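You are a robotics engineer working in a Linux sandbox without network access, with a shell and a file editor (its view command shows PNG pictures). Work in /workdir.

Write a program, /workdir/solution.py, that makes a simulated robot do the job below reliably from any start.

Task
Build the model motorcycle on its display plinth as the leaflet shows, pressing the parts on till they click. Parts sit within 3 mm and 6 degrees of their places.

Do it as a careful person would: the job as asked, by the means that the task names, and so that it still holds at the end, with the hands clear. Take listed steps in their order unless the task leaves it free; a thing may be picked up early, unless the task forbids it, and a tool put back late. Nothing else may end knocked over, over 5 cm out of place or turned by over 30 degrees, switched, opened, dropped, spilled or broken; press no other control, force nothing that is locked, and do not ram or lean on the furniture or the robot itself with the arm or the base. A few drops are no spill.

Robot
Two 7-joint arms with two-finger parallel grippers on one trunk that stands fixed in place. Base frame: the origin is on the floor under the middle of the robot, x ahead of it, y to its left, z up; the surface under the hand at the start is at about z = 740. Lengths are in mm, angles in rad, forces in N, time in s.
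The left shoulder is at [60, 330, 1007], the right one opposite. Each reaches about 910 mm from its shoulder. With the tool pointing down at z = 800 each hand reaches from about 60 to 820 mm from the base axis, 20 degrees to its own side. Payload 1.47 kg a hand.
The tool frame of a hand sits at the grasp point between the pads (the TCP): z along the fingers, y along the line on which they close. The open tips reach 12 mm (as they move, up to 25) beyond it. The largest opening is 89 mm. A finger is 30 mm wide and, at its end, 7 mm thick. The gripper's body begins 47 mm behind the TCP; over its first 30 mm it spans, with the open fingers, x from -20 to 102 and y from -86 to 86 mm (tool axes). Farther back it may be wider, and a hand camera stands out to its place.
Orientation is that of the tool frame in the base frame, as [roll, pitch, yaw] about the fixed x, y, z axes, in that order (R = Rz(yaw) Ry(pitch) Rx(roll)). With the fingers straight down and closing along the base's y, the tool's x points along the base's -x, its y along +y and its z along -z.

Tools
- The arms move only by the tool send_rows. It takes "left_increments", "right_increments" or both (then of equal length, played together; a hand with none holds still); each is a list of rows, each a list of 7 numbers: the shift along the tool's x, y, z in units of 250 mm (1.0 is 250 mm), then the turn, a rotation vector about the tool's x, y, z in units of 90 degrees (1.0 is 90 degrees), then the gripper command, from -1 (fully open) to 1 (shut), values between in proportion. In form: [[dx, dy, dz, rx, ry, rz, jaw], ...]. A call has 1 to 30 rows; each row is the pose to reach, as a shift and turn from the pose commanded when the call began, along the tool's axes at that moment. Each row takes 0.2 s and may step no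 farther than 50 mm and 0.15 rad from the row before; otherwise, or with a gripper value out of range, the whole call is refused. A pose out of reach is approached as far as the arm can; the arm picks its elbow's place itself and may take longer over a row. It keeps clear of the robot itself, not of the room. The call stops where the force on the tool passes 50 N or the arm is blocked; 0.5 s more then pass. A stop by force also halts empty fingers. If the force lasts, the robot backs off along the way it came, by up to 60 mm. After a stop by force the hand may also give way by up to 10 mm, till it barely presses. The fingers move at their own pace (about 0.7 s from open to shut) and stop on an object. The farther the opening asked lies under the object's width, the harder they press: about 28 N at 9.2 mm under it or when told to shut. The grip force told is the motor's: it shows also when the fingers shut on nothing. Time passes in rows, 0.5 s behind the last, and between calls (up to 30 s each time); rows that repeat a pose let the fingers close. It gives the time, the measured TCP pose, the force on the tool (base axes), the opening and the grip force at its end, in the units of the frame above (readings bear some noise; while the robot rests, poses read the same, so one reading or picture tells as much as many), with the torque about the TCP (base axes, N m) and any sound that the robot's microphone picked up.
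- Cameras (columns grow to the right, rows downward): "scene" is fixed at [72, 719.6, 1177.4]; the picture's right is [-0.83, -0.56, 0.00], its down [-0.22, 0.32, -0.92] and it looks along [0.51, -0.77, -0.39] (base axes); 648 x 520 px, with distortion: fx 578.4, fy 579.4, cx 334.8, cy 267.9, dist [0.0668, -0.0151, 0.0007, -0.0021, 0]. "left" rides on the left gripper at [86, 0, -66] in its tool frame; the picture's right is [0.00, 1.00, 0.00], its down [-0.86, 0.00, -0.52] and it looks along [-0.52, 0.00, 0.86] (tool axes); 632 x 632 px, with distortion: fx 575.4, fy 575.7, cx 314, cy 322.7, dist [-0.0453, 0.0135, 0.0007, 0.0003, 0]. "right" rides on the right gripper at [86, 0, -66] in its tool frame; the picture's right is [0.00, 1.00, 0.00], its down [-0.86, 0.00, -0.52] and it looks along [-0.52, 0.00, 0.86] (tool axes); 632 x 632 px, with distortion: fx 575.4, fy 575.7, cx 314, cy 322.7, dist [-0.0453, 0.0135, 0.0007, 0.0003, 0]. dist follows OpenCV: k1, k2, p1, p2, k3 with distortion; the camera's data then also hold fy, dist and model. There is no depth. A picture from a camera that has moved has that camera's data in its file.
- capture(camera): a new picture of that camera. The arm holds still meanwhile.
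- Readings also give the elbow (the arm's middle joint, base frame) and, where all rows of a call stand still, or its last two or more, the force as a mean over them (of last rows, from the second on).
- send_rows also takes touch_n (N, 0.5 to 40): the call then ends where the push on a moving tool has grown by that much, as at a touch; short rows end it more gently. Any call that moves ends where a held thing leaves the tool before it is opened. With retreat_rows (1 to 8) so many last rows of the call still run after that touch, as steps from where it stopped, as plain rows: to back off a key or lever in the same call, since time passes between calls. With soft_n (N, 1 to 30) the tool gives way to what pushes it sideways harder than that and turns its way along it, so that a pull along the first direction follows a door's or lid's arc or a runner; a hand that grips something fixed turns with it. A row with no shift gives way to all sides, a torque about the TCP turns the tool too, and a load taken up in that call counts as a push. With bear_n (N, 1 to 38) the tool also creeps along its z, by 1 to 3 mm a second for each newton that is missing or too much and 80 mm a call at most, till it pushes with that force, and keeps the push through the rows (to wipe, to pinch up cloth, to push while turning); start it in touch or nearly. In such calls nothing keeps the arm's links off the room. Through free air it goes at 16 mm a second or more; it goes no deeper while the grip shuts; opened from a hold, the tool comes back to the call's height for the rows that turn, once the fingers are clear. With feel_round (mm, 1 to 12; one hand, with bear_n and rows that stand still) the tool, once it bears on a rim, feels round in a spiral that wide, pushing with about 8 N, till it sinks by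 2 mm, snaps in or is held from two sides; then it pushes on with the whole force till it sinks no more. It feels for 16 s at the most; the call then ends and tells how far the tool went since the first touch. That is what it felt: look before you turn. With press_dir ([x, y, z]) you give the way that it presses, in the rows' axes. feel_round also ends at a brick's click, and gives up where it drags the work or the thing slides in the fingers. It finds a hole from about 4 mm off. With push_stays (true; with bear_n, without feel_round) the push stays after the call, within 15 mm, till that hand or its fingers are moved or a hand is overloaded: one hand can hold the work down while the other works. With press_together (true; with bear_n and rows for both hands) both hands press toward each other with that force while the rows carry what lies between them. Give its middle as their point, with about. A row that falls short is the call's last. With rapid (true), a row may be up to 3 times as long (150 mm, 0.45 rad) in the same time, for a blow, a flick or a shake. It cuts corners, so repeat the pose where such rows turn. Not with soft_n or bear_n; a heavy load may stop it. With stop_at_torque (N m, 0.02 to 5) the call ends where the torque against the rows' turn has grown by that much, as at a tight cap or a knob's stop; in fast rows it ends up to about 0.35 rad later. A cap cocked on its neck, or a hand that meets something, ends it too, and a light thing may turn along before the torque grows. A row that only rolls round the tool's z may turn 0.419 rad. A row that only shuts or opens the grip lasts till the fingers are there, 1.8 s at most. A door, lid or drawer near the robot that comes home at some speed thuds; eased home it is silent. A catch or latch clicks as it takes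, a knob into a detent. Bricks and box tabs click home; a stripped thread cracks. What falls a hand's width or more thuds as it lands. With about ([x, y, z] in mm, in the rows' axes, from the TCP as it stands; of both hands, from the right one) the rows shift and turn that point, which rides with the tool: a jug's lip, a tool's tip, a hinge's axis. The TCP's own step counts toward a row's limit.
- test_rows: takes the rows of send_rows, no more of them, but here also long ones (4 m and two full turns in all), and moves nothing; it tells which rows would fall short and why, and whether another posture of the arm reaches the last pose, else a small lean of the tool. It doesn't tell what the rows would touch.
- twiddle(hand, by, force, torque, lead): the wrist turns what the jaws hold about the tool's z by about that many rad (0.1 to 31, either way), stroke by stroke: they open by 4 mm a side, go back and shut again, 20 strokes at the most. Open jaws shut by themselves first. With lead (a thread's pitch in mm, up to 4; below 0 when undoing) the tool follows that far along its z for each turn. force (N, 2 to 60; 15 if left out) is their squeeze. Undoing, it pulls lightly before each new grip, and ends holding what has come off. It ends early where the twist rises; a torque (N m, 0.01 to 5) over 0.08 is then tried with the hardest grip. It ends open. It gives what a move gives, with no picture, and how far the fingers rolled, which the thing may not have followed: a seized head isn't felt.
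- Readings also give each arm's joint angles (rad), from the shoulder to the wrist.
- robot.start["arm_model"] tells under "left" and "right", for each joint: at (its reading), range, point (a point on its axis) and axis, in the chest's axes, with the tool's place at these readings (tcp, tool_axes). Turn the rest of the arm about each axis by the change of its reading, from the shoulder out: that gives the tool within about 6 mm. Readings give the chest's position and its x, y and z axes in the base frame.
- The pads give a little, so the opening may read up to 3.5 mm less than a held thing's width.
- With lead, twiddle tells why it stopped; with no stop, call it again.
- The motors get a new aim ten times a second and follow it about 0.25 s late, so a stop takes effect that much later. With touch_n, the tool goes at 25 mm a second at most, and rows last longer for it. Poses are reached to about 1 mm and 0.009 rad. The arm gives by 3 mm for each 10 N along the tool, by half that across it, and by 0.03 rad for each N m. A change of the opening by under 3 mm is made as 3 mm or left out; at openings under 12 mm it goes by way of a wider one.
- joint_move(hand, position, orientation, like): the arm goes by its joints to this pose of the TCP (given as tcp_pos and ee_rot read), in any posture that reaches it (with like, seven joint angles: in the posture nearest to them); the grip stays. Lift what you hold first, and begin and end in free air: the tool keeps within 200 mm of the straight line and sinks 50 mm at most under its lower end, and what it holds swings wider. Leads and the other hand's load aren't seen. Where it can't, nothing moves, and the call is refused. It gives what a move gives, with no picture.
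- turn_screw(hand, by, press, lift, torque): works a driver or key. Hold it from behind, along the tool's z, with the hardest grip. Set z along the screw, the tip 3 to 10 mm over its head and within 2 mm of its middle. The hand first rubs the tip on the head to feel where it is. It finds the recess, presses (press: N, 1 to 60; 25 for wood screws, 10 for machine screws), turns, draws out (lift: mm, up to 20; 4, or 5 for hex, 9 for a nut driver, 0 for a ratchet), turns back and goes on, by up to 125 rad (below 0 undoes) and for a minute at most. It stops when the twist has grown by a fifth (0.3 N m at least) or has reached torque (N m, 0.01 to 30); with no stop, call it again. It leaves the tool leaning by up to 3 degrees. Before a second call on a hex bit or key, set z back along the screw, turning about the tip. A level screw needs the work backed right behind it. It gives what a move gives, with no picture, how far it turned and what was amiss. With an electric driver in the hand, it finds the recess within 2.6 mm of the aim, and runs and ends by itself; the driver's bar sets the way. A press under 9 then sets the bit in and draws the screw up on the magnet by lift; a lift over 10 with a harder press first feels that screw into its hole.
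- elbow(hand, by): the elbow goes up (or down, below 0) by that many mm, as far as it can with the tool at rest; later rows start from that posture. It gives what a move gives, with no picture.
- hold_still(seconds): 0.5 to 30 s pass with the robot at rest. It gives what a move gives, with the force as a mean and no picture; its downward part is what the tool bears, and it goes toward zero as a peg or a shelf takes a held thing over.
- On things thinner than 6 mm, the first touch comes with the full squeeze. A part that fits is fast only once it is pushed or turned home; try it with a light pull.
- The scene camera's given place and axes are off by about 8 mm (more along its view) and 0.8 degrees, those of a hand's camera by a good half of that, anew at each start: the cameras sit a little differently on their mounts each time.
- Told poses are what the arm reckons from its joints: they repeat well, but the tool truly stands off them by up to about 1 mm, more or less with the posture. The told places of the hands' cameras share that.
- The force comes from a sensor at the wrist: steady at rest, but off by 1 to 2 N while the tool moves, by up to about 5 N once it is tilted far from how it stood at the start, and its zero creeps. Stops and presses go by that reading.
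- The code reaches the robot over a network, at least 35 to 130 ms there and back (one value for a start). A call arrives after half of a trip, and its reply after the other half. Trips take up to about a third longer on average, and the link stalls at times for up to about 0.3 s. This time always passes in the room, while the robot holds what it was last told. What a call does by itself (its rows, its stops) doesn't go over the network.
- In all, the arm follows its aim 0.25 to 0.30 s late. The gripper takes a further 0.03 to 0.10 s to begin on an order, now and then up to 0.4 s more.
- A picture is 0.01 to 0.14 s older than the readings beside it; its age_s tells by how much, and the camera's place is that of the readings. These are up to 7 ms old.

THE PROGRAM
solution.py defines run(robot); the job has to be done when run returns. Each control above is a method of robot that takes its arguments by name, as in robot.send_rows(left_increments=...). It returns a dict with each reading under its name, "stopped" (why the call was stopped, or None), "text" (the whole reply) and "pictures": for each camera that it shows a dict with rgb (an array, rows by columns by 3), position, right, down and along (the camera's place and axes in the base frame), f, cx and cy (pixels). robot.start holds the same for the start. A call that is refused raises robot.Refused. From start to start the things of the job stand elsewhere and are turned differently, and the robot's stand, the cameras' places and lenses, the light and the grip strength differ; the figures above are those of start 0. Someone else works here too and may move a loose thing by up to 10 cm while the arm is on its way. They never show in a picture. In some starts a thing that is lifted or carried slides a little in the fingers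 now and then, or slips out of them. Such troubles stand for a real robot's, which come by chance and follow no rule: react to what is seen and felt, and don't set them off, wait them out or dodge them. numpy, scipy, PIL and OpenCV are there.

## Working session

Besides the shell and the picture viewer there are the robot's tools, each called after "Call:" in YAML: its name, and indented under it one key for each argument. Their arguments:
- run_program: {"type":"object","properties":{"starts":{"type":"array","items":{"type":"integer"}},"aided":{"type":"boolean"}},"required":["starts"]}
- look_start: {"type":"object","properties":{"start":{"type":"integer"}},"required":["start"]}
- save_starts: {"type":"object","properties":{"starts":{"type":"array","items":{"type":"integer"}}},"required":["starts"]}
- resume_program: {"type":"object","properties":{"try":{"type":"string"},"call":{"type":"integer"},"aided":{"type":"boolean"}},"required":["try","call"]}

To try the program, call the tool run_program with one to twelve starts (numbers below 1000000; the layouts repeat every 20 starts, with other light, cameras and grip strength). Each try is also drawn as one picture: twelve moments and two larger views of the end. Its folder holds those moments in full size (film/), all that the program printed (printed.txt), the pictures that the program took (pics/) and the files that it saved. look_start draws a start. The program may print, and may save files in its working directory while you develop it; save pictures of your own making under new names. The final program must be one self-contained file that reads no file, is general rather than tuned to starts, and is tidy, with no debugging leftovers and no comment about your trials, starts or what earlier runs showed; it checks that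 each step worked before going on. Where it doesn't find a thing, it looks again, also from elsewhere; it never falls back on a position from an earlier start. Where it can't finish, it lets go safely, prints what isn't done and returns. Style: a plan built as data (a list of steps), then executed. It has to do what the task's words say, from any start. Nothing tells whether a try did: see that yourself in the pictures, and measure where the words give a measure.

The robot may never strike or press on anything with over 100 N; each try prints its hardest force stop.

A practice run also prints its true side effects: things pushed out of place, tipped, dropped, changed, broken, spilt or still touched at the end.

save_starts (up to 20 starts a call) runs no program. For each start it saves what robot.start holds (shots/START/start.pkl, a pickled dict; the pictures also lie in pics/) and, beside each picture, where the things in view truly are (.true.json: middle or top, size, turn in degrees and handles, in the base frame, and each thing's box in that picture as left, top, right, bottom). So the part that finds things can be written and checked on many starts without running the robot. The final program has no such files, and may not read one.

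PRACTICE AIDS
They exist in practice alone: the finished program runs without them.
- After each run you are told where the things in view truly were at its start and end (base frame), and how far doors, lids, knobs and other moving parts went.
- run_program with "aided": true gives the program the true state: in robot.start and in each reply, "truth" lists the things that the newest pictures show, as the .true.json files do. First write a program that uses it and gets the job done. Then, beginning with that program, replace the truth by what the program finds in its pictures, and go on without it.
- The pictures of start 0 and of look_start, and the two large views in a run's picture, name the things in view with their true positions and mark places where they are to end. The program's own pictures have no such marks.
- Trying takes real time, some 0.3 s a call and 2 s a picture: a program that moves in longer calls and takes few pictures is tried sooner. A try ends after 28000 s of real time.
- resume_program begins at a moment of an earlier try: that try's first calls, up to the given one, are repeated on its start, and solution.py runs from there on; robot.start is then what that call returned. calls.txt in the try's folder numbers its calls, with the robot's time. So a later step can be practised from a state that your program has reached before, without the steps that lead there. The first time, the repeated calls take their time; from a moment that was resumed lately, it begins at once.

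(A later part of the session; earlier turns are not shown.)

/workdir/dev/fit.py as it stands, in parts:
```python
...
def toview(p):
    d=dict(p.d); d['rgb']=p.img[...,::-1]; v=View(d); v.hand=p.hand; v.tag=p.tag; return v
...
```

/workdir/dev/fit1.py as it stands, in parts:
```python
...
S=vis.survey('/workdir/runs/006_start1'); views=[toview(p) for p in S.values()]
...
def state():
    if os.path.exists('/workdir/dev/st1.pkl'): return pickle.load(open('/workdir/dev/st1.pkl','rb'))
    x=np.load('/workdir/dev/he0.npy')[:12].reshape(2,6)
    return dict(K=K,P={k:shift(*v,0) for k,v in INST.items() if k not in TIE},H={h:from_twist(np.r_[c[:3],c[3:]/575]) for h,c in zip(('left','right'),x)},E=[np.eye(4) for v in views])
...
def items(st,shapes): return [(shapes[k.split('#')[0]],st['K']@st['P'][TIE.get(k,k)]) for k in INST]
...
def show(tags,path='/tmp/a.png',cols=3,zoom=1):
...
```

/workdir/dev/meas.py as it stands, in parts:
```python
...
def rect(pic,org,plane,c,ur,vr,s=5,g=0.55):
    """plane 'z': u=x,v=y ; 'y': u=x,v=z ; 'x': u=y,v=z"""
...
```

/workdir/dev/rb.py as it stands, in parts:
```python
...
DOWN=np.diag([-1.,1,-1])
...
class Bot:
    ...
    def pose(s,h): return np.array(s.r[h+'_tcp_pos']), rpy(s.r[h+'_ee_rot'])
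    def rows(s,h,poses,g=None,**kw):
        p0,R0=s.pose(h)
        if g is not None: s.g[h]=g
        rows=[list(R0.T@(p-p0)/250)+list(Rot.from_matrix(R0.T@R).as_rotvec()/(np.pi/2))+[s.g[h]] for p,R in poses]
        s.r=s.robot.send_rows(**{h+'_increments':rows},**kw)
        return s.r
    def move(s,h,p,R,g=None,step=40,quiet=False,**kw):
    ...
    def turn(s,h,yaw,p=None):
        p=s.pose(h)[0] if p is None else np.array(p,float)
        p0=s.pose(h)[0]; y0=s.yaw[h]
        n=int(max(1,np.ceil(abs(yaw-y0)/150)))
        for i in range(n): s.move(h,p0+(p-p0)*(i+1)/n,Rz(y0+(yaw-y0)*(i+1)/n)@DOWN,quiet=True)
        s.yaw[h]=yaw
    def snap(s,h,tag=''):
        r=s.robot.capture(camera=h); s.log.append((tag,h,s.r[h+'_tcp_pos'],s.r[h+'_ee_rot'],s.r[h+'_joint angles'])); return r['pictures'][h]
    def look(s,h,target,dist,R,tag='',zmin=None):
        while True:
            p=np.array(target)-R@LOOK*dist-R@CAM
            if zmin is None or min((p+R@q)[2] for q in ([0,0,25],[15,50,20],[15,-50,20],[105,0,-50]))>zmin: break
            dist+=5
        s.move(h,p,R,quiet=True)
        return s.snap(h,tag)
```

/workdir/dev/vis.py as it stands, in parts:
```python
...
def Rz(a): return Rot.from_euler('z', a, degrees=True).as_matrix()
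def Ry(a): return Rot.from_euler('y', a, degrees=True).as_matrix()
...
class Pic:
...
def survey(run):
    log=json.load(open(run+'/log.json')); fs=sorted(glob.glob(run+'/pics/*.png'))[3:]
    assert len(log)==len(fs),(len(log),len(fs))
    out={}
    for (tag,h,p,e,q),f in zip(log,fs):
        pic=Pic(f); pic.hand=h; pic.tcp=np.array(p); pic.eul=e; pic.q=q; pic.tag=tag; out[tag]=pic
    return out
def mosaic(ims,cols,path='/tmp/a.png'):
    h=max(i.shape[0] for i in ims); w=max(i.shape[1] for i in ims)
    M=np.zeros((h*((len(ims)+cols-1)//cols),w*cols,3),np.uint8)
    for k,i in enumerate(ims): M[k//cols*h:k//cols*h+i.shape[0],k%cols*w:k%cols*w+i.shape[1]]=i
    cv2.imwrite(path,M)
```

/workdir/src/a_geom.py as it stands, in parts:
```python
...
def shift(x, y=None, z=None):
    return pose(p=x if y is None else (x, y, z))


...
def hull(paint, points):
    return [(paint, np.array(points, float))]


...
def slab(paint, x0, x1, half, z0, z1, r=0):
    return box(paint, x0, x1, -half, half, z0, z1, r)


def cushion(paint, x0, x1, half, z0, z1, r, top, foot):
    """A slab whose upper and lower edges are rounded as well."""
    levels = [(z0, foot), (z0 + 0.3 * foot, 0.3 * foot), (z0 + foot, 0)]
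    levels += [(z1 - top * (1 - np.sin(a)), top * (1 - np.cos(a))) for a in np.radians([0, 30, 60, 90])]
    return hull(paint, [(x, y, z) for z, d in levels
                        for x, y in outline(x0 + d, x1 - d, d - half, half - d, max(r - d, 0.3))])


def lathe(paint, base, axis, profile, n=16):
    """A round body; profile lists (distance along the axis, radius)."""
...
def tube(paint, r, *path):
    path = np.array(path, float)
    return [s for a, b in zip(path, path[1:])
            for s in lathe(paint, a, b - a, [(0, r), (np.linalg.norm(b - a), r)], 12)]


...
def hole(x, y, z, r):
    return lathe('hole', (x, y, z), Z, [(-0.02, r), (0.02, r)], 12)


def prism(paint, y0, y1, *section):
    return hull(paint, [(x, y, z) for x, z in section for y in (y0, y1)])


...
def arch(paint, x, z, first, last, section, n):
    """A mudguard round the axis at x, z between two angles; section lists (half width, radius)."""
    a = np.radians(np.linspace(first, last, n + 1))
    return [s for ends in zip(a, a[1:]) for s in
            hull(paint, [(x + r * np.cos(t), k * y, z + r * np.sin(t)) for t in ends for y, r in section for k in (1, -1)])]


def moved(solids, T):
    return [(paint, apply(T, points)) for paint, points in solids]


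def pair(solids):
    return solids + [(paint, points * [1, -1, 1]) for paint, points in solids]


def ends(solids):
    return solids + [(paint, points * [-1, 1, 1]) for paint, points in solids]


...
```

```bash
cd /workdir/dev; cat > models.txt <<'E'
def chock(paint, x, z, half):
    ramp = prism(paint, -half - 4, half + 4, (16, 0), (37, 0), (37, 11.5), (34, 11.5))
    wall = hull(paint, [(u, half + y, w) for u in (-19, 19) for y, w in ((0, 0), (4, 0), (4, 21), (2, 21), (0, 15.3))])
    return moved(ends(ramp) + pair(wall), shift(x, 0, z))

def wheel(tread, shoulder, half, axle, rim):
    tyre = [(-half, $45.0t), (-shoulder, $51.0t), (-tread, $53.3t), (tread, $53.3t), (shoulder, $51.0t), (half, $45.0t)]
    return moved(lathe('rubber', (0, 0, 0), Y, tyre, 48) + tube('chrome', 2.2, (0, -axle, 0), (0, axle, 0)), shift(0, 0, 53.2))

M = {}
M['plinth'] = (slab('walnut', -$204.7t, $204.7t, $51.6, 0, 16, 1.5) + slab('black', -62, -33, 32, 16, 36) + slab('black', 16, 46, 32, 16, 36)
    + peg('chrome', (-40, 0, 36), 3, $13.6t) + peg('chrome', (24, 0, 36), 3, $13.6t)
    + chock('black', -136, 16, 15.4) + chock('black', 136, 16, 12.4) + box('brass', -34, 34, $-49.0, $-39.0, 16, $16.5))
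M['board'] = box('wood', -440, 440, -250, 100, -6, 0)
M['wide wheel'] = wheel($8.4, $12.4, $14.8, 24, 0)
M['narrow wheel'] = wheel($5.6, $9.5, $11.8, 22, 0)
M['wide stand'] = chock('stand', 0, 0, 15.4)
M['narrow stand'] = chock('stand', 0, 0, 12.4)
M['frame'] = (slab('black', -40.2, 75.8, 21, 0, 4) + hole(-10.2, 0, 4, 3.1) + hole(53.8, 0, 4, 3.1)
    + box('black', -38.2, 15.8, -42, -20.9, 0, 4, 2.5) + peg('black', (-30.2, $-29.0t, 4), 2, 6) + peg('black', (7.8, $-29.0t, 4), 2, 6)
    + slab('black', -52.2, -27.2, 23.5, 66, 70, 2.5) + lathe('black', (-33.2, 0, 70), Z, [(0, $4.6t), ($2.0, $4.6t)]) + peg('black', (-33.2, 0, 72), 2, $6.0)
    + slab('black', $101.3, $114.0, 7, $87.0, 94, 1.5) + peg('black', (107.8, 0, 94), 2, 6)
    + pair(box('black', 41.8, 77.8, 20.9, 36, $0.75, 4, 4.5) + peg('black', (-47.2, 9, 70), 2, 6)
    + tube('black', 2.3, (-37.2, 21.5, 3), (-37.2, 21.5, 66.5))
    + tube('black', 2.3, ($-50.0, 21.5, $67.2), ($-97.7, 21.5, $40.2)) + tube('black', 2.3, ($-36.7, 21.5, $2.3), ($-97.1, 21.5, $33.1))
    + box('black', -113.7, -98.7, 19.3, 22.8, 36.3, 41) + box('black', -113.7, -109.3, 19.3, 22.8, 26.3, 37) + box('black', -103.1, -98.7, 19.3, 22.8, 26.3, 37)
    + tube('black', 2.4, ($74.0, 18, 3.5), ($81.7, $17.0, $16.1), ($106.5, $5.1, 87))))
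M['engine'] = (slab('alloy', $-44.7, $43.2, 18, 0, $9.0, 1.5) + cushion('alloy', $-44.7, $-9.0, 18, 7, $33.1, 3.5, 3, 1)
    + lathe('alloy', ($17.2t, 0, $18.1), Y, [(-18, $19.2t), (-15, $21.9t), (15, $21.9t), (18, $19.2t)], 24)
    + moved(ends(moved(lathe('alloy', (0, 0, 0), Z, [(-14, $12.6t), (0, $12.6t)], 24) + peg('alloy', (0, 0, 0), 3, $12.1), shift($14.4, 0, $38.5) @ turn(Y, 22.5))), shift($17.2t, 0, 0))
    + hull('chrome', np.vstack([lathe('chrome', (x, 0, z), Y, [(17, r), (21.5, r), (24, r - 2)])[0][1] for x, z, r in (($-27.2, $18.1, $10.9), ($15.9, $18.3, $9.4))]))
    + lathe('chrome', ($17.2t, 0, $18.5), Y, [(-17, $10.5), (-21, $10.0), (-22, 8)]) + box('chrome', $-38.7, $-15.6, -20.5, -17, $11.6, $27.1))
M['cylinder'] = (lathe('fins', (0, 0, 0), Z, [(0, $12.0t), ($24.0t, $12.0t)], 24) + lathe('fins', (0, 0, 0), Z, [($24.0t, $13.5t), (32, $13.5t)], 24)
    + lathe('chrome', (0, 0, 0), Z, [(32, $13.0), (36.5, $12.0), ($38.6, $10.2), (39, 6)], 24))
M['exhaust'] = (box('black', $-23.8, $26.0, $-4.8, $11.6, 0, $6.1t, 1.5) + hole($-17.9, $7.5t, $6.1t, 2.1) + hole($20.1, $7.5t, $6.1t, 2.1)
    + tube('chrome', 4.4, ($-98.5, 0, $10.2t), (-8, 0, $10.2t)) + tube('chrome', 4.4, ($-86.3, 0, $20.1t), (-8, 0, $20.1t))
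    + tube('chrome', 2.9, (-8, 0, $10.2t), ($82.0, 0, $11.5), ($88.3, 0, $16.5), ($93.5, $1.0, $45.0), ($82.4, $16.5, $61.3))
    + tube('chrome', 2.9, (-8, 0, $20.1t), ($1.7, 0, $20.5), ($8.1, 0, $24.5), ($11.2, $1.0, $46.0), ($17.3, $17.5, $62.0)))
M['backbone'] = (slab('black', -79.85, -44.0, 9, $15.0t, $19.0t, 1.5) + slab('black', -79.85, -67, 9, 8, $15.0t, 1.5)
    + peg('black', (-74.85, 0, $19.0t), 2, 6) + peg('black', (-56.85, 0, $19.0t), 2, 6)
    + tube('black', 2.7, ($-43.7, 0, $17.7), ($-30.9, 0, $33.6), (62, 0, $34.8))
    + slab('black', -22.85, 45.15, 7, 32, 38, 2) + peg('black', (-10.85, 0, 38), 2, 6) + peg('black', (35.15, 0, 38), 2, 6)
    + slab('black', 60.15, 74.15, 7, 30, 37, 1.5) + tube('black', 4.9, ($75.3, 0, $39.6), ($64.6, 0, $59.3))
    + slab('black', 57.15, 71.15, 7, 59, 65, 2.5) + peg('black', (64.15, 0, 65), 2, 6))
M['backbone stand'] = slab('stand', -78.85, -68.85, 5, 0, 8) + slab('stand', 62.15, 72.15, 5, 0, 30)
M['fender'] = (arch('blue', $-1.3, $-7.0, $31.5, $173.7, [($17.9, $50.6), ($17.1, $55.1), ($13.9, $57.5), (5, $59.4)], 14)
    + slab('blue', 45.65, 63.65, 14, 29, 35, 1.5) + slab('blue', -9.35, 24.65, 8, 44, 54)
    + peg('blue', (-3.35, 0, 54), 2, 6) + peg('blue', (18.65, 0, 54), 2, 6)
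    + moved(cushion('red', -$6.5t, $6.5t, $8.6, -3, $7.6, 2, 2, 0.5), shift($-53.7, 0, $18.2) @ turn(Y, $-64.8))
    + pair(hole(57.65, 9, 35, 2.1) + box('black', -35.35, 24.65, $27.0, 49, 0, 3, 2) + box('black', -9.0, -2.4, $19.7, 28, 0, 3)
    + peg('black', (-21.35, 40, 3), 2, 6) + peg('black', (10.65, 40, 3), 2, 6)
    + tube('chrome', 1.5, (-33, $21.8t, $35.5t), (31, $21.8t, $35.5t))
    + tube('chrome', 1.4, ($-27.0t, $21.8t, $35.5t), ($-27.0t, $28.0t, 24), ($-27.0t, $28.0t, 3)) + tube('chrome', 1.4, ($18.0t, $21.8t, $35.5t), ($18.0t, $28.0t, 24), ($18.0t, $28.0t, 3))))
M['saddle'] = hull('leather', [(x * s, k * y * s, z) for z, s in ((0, 1), (7, 1), (10, 0.95), (12.3, 0.8)) for k in (1, -1)
    for x, y in (($-28.3, 5), ($-27.5, 13.8), ($-22.9, $21.5), (-17.4, $24.7), (-9, $25.0), (-1, $24.2), (7, $20.6), (22.6, $11.0), ($26.5, $6.8), ($27.7, 2))])
M['tank'] = (hull('blue', [(x * s + dx, k * y * t, z) for z, s, t, dx in ((0, $1.0, $1.0, 0), (7, 1, 1, 0), (13.6, $0.92, $0.97, $1.7), (20.5, $0.76, $0.83, $3.9), (24, $0.58, $0.6, $7.0), (25.5, 0.3, 0.25, 9)) for k in (1, -1)
    for x, y in (($-41.8, 3), ($-39.7, $8.0), (-33.5, $13.5), (-19.6, $21.0), (-6, $25.5), (6, $26.9), (17.5, $27.2), (27, $25.2), ($36.0, $20.1), ($40.8, 11.2), ($41.8, 3))])
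    + slab('chrome', $-13.0, $25.2, 4.2, 22, 27, 1.5) + pair(lathe('chrome', (20, 14, 18), Z, [(0, 4), ($7.0, 4)])))
M['fork'] = (slab('chrome', -56.2, -36.2, 23, 107, 113, 4.5) + hole(-50.2, 0, 113, 2.2)
    + slab('chrome', $-29.4, $-21.3t, 22, 77, 82, 2) + slab('chrome', $-21.3t, -2.2, 7, 77, 82, 1.5)
    + peg('chrome', (-17.2, 0, 82), 2, 6) + peg('chrome', (-7.2, 0, 82), 2, 6)
    + arch('blue', 10.8, $12.2, $39.5, $132.5, [($14.5, $51.6), ($14.0, $54.8), ($11.2, $57.0), (4, $58.4)], 9)
    + pair(peg('chrome', (-42.2, 9, 113), 2, 6) + tube('chrome', 2.9, ($-41.2, 19, 107.4), (-12.7, 19, 56)) + tube('alloy', 4.1, (-12.7, 19, 56), ($6.9, 19, $20.7))
    + box('alloy', 3.3, 18.3, 17.3, 20.8, 14.3, 19) + box('alloy', 3.3, 7.7, 17.3, 20.8, 4.3, 15) + box('alloy', 13.9, 18.3, 17.3, 20.8, 4.3, 15)))
M['fork stand'] = slab('stand', -55.2, -45.2, 5, 0, 107) + slab('stand', 5.8, 15.8, 14, 0, 10) + tube('stand', 2.2, (10.8, -23, 12), (10.8, 23, 12))
M['handlebar'] = (slab('black', $-4.5, $5.9, $13.9, 8, 14, 1.5) + tube('chrome', 2, ($0.0t, -19, $22.3t), ($0.0t, 19, $22.3t))
    + pair(hole($0.4, 9, 14, 2.1) + tube('chrome', 1.6, ($0.0t, 3.2, 14), ($0.0t, 3.2, 22)) + tube('chrome', 2, ($0.0t, 19, $22.3t), ($-10.8, $39.5, $31.0t), ($-15.4t, $46.3t, $31.0t))
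    + tube('black', 3.2, ($-15.4t, $46.3t, $31.0t), ($-26.5, $62.0, $31.0t)) + tube('chrome', 0.9, (-10, 40.5, 32), (-6.8, 43.8, 46.3))
    + lathe('chrome', ($-6.8, $45.0, $51.2), X, [(-0.8, 5.3), (0.8, 5.3)])))
M['handlebar stand'] = slab('stand', $-4.4, $5.4, $13.9, 0, 8) + pair(box('stand', $-27.3, $-15.6, $52.1, $57.9, 0, 27.9))
M['lamp'] = (slab('chrome', $-8.7, $9.9, 6, 8, 14, 1.5)
    + lathe('chrome', (0, 0, $27.9), X, [($-12.8, 1), (-10.5, $6.1), (-7, $9.8), (1, $13.2), ($9.7, 14), (11.9, $10.9), ($13.5, 5)], 24))
M['lamp stand'] = slab('stand', $-9.1, $10.3, 5, 0, 8)
M['pannier'] = cushion('leather', -28, 28, 9.5, 0, 28, 4, 1, 0.5) + cushion('leather', -28.4, 28.4, 10, 27, $37.3, 5, $5.0, 1)
M['pad'] = cushion('leather', -24, 24, 16, 0, 12, 8, $5.5, 0.6)
E
python3 -c "
from fit1 import *
run([(4,1.5),(3,1),(3,.8),(3,.8)],psig=0.5)
show([('frameR_0_-38','frame',640),('fork_0_-38','fork',640),('fender_0_-38','fender',640),('exh_0_-38','exhaust',640)],cols=2)
show([('engine_-180_-38','engine',330),('engine_0_-38','engine',330),('tank_0_0','tank',330),('tank_-90_0','tank',330),('lamp_0_0','lamp',330),('cyl_-180_-38','cylinder#2',330),('pann_180_-38','pannier',330),('pann_180_-38','saddle',330),('lamp_-270_-38','handlebar',330),('back_-270_0','backbone',330),('wide_0_0','wide wheel',330),('narrow_-270_-38','narrow wheel',330)],'/tmp/b.png',cols=4)
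" 2>&1| tail -4
cd ..; cat > solution.py <<'E'
import sys,json; sys.path.insert(0,'/workdir/dev')
from rb import *
def run(robot):
    b=Bot(robot)
    b.turn('left',0,[400,330,1050])
    G=np.array([430,-120,960.])
    b.turn('right',0,G)
    b.turn('left',270,[430,280,1050])
    R=Rz(270)@Ry(-45)@DOWN
    for yaw in (0,-45,-90):
        b.turn('right',yaw,G)
        b.look('left',G+[0,0,25],300,R,'g%d_-1'%yaw)
        for g in ((0.3,1) if yaw!=-45 else ()):
            b.rows('right',[b.pose('right')]*5,g); print(g,b.r['right_width'],b.r['right_finger_force'])
            b.snap('left','g%d_%g'%(yaw,g)); b.log[-1]+=(b.r['right_tcp_pos'],b.r['right_ee_rot'],b.r['right_width'])
        b.rows('right',[b.pose('right')]*5,-1)
    b.move('left',[430,330,1050],Rz(270)@DOWN)
    b.turn('right',-90,[300,-300,930])
    for g in (-1,-0.5,0,0.3,0.6,0.8,1):
        b.rows('right',[b.pose('right')]*5,g); print(g,b.r['right_width'],b.r['right_finger_force'])
        b.snap('right','own_%g'%g)
    print(b.r['text'])
    print(robot.test_rows(left_increments=[list(b.pose('left')[1].T@(np.array([554,-134,885])-b.pose('left')[0])/250)+[0,0,0,-1]])['text'])
    json.dump(b.log,open('log.json','w'))
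E
python3 - <<'E'
s=open('/workdir/dev/rb.py').read()
s=s.replace("s.log.append((tag,h,s.r[h+'_tcp_pos'],s.r[h+'_ee_rot'],s.r[h+'_joint angles']))","s.log.append((tag,h,s.r[h+'_tcp_pos'],s.r[h+'_ee_rot'],s.r[h+'_joint angles'],{k:v for k,v in s.r.items() if k.startswith(('left_','right_'))}))")
open('/workdir/dev/rb.py','w').write(s)
s=open('/workdir/dev/vis.py').read()
s=s.replace("for (tag,h,p,e,q),f in zip(log,fs):","for (tag,h,p,e,q,*more),f in zip(log,fs):").replace("pic.tag=tag;","pic.tag=tag; pic.more=more;")
open('/workdir/dev/vis.py','w').write(s)
E
```

```text
{'plinth': 0.64, 'board': 0.61, 'wide wheel': 0.69, 'wide stand': 0.58, 'narrow wheel': 0.7, 'narrow stand': 0.58, 'frame': 0.66, 'engine': 0.57, 'cylinder': 0.62, 'cylinder#2': 0.62, 'exhaust': 0.53, 'backbone': 0.63, 'backbone stand': 0.6, 'fender': 0.61, 'saddle': 0.76, 'tank': 0.57, 'fork': 0.59, 'fork stand': 0.59, 'handlebar': 0.57, 'handlebar stand': 0.61, 'lamp': 0.54, 'lamp stand': 0.56, 'pannier': 0.62, 'pannier#2': 0.65, 'pad': 0.77}
left [ 0.28  4.49 -9.27  3.84 -5.89 -0.04]
right [ 0.41  3.07 -0.51 -1.56  7.08  2.38]
K [-6.000e-04  1.000e-04 -2.241e-01 -1.000e-03  3.000e-04  0.000e+00] E rms [0.2233 0.2336 0.2257 0.0006 0.0005 0.0005]
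```

Call:
run_program:
  starts: [1]

```text
start 1: the program ran to its end; ended at 53 s after 41 calls; force stops 0; side effects: none; picture: runs/007_start1/film.png
truly, at the start (base frame, mm): wide wheel middle [598.0, 208.0, 799.0], turned -86.0 degrees; narrow wheel middle [643.0, -430.0, 799.0], turned -86.0 degrees; finned cylinder middle [464.0, -307.0, 765.0], turned -86.0 degrees; finned cylinder middle [402.0, -311.0, 765.0], turned -86.0 degrees; pillion pad middle [392.0, 154.0, 752.0], turned -86.0 degrees; leather pannier middle [322.0, 244.0, 764.0], turned -86.0 degrees; leather pannier middle [329.0, 150.0, 764.0], turned -86.0 degrees; main frame middle [430.0, -12.0, 796.0], turned -86.0 degrees; engine block middle [449.0, -218.0, 771.0], turned -86.0 degrees; twin exhaust middle [348.0, -38.0, 778.0], turned -86.0 degrees; frame backbone middle [499.0, -458.0, 785.0], turned -86.0 degrees; rear fender middle [483.0, 205.0, 776.0], turned -86.0 degrees; painted tank middle [362.0, -213.0, 760.0], turned -86.0 degrees; rider saddle middle [385.0, 253.0, 752.0], turned -86.0 degrees; front fork middle [572.0, -465.0, 807.0], turned -86.0 degrees; round headlamp middle [395.0, -397.0, 771.0], turned -86.0 degrees
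truly, at the end (base frame, mm): wide wheel middle [598.0, 208.0, 799.0], turned -86.0 degrees; narrow wheel middle [643.0, -430.0, 799.0], turned -86.0 degrees; finned cylinder middle [464.0, -307.0, 765.0], turned -86.0 degrees; finned cylinder middle [402.0, -311.0, 765.0], turned -86.0 degrees; pillion pad middle [392.0, 154.0, 752.0], turned -86.0 degrees; leather pannier middle [329.0, 150.0, 764.0], turned -86.0 degrees; main frame middle [430.0, -12.0, 796.0], turned -86.0 degrees; engine block middle [449.0, -218.0, 771.0], turned -86.0 degrees; twin exhaust middle [348.0, -38.0, 778.0], turned -86.0 degrees; frame backbone middle [499.0, -458.0, 785.0], turned -86.0 degrees; rear fender middle [483.0, 205.0, 776.0], turned -86.0 degrees; painted tank middle [362.0, -213.0, 760.0], turned -86.0 degrees; rider saddle middle [385.0, 253.0, 752.0], turned -86.0 degrees; front fork middle [572.0, -465.0, 807.0], turned -86.0 degrees; round headlamp middle [395.0, -397.0, 771.0], turned -86.0 degrees; pullback handlebar middle [407.0, -500.0, 778.0], turned -86.0 degrees
0.3 30.7 0.1
1 0.0 22.4
0.3 31.7 0.0
1 0.0 23.0
left to [ 430.  330. 1050.] err [0.3 0.5 1.1] [ 0.0086 -0.      0.0002] None [0.4, -0.4, 0.2] 88.9 0.0
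-1 88.9 0.0
-0.5 66.8 0.0
0 43.9 0.1
0.3 30.7 0.0
0.6 17.9 0.0
0.8 8.1 0.1
1 0.0 22.0
clock: 53.1
left_tcp_pos: [430.3, 330.3, 1050.8]
left_ee_rot: [3.133, -0.002, 1.569]
left_wrist_force: [0.5, -0.2, 0.0]
left_mean force: [0.43, -0.22, -0.04]
left_moment: [0.03, 0.08, 0.0]
left_width: 88.9
left_finger_force: 0.0
left_joint angles: [-0.449, -0.408, 0.368, 2.171, 0.147, 1.347, 1.431]
left_elbow: [3.9, 282.0, 1295.0]
right_tcp_pos: [299.5, -298.8, 930.2]
right_ee_rot: [3.142, 0.0, 1.569]
right_wrist_force: [0.2, 0.3, -0.3]
right_mean force: [0.11, 0.28, -0.24]
right_moment: [-0.04, 0.04, 0.0]
right_width: 0.0
right_finger_force: 22.0
right_joint angles: [0.951, -1.07, -0.691, 2.768, -0.607, 1.368, -0.857]
right_elbow: [-49.9, -543.1, 1182.9]
right joints allow a turn about the tool's z of: [5.76, -2.793]
chest position: [0.0, -0.2, 1007.0]
chest axes: [[1.0, 0.0, 0.0], [0.0, 1.0, 0.0], [0.0, 0.0, 1.0]]
every row is in reach
```

View /tmp/b.png

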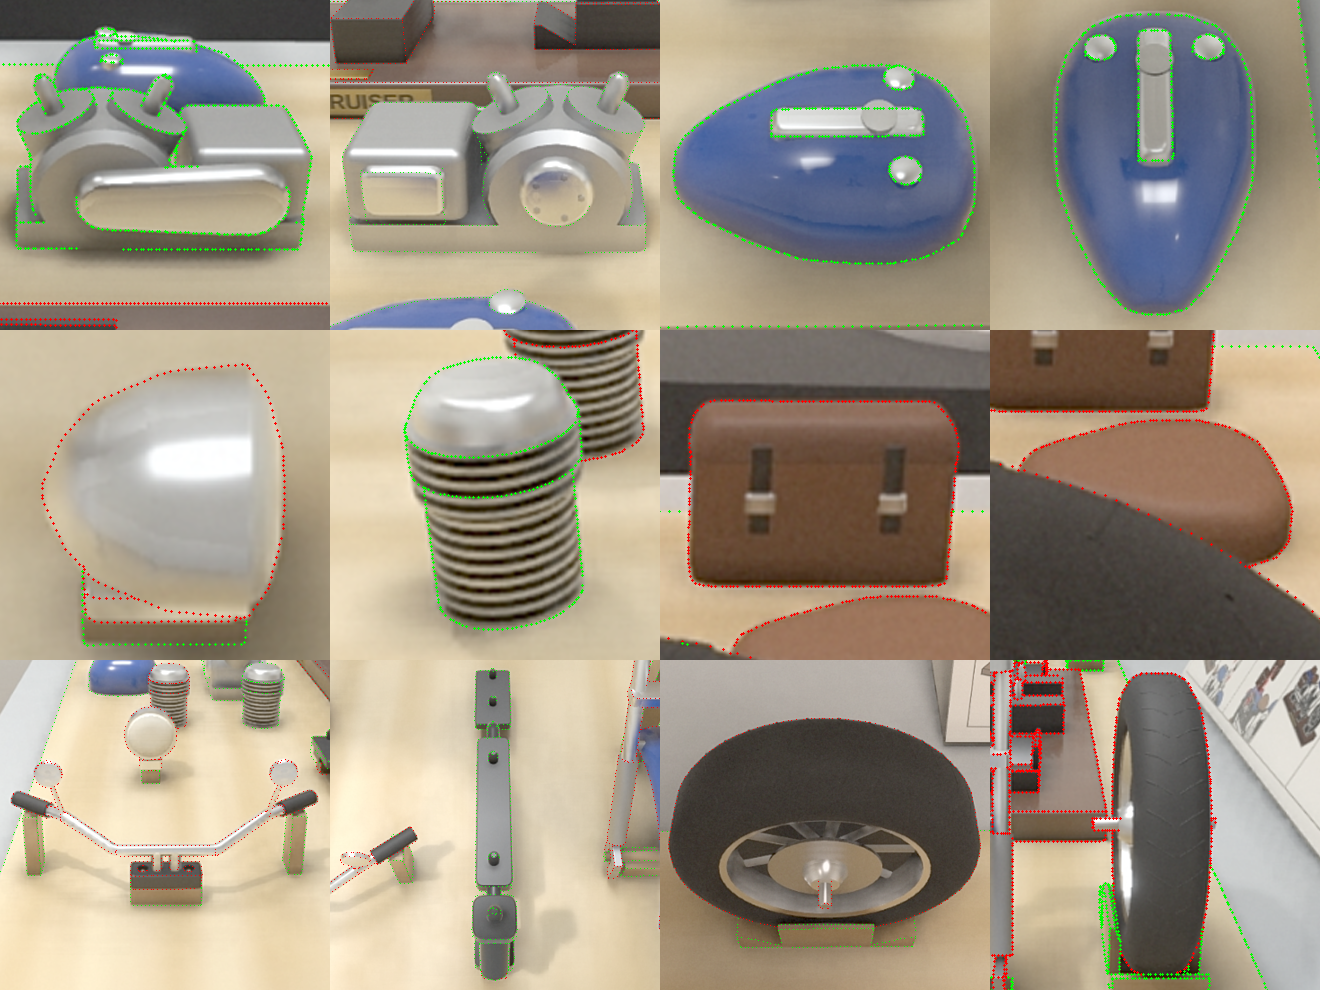

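```bash
cd /workdir/dev; cat > g.py <<'E'
from fit1 import *
import meas
st=state(); S=vis.survey('/workdir/runs/007_start1')
def tool(p,h):
    m=p.more[0]; return pose(Rotation.from_euler('xyz',m[h+'_ee_rot']).as_matrix(),m[h+'_tcp_pos'])
def r(tag,plane,c,ur,vr,s,g=0.5):
    p=S[tag]; C=toview(p).told@st['H'][p.hand]; T=inv(tool(p,'right'))@C
    q=vis.Pic(p.path); q.tag=tag; q.p=T[:3,3]; q.R=T[:3,:3]; meas.O=np.zeros(3); meas.K=np.eye(3)
    return meas.rect(q,np.zeros(3),plane,c,ur,vr,s,g)
if __name__=='__main__':
    vis.mosaic([r('g0_-1','y',48,(-60,120),(-190,30),2.8),r('g-90_-1','x',0,(-100,100),(-190,30),2.8),r('g-90_0.3','x',0,(-100,100),(-190,30),2.8)],3,'/tmp/c.png')
    vis.mosaic([r('g0_1','y',5,(-50,50),(-70,30),5),r('g-90_0.3','x',15,(-50,50),(-70,30),5),r('g-90_1','x',15,(-50,50),(-70,30),5)],3,'/tmp/d.png')
E
python3 g.py
```

```text
(no output)
```

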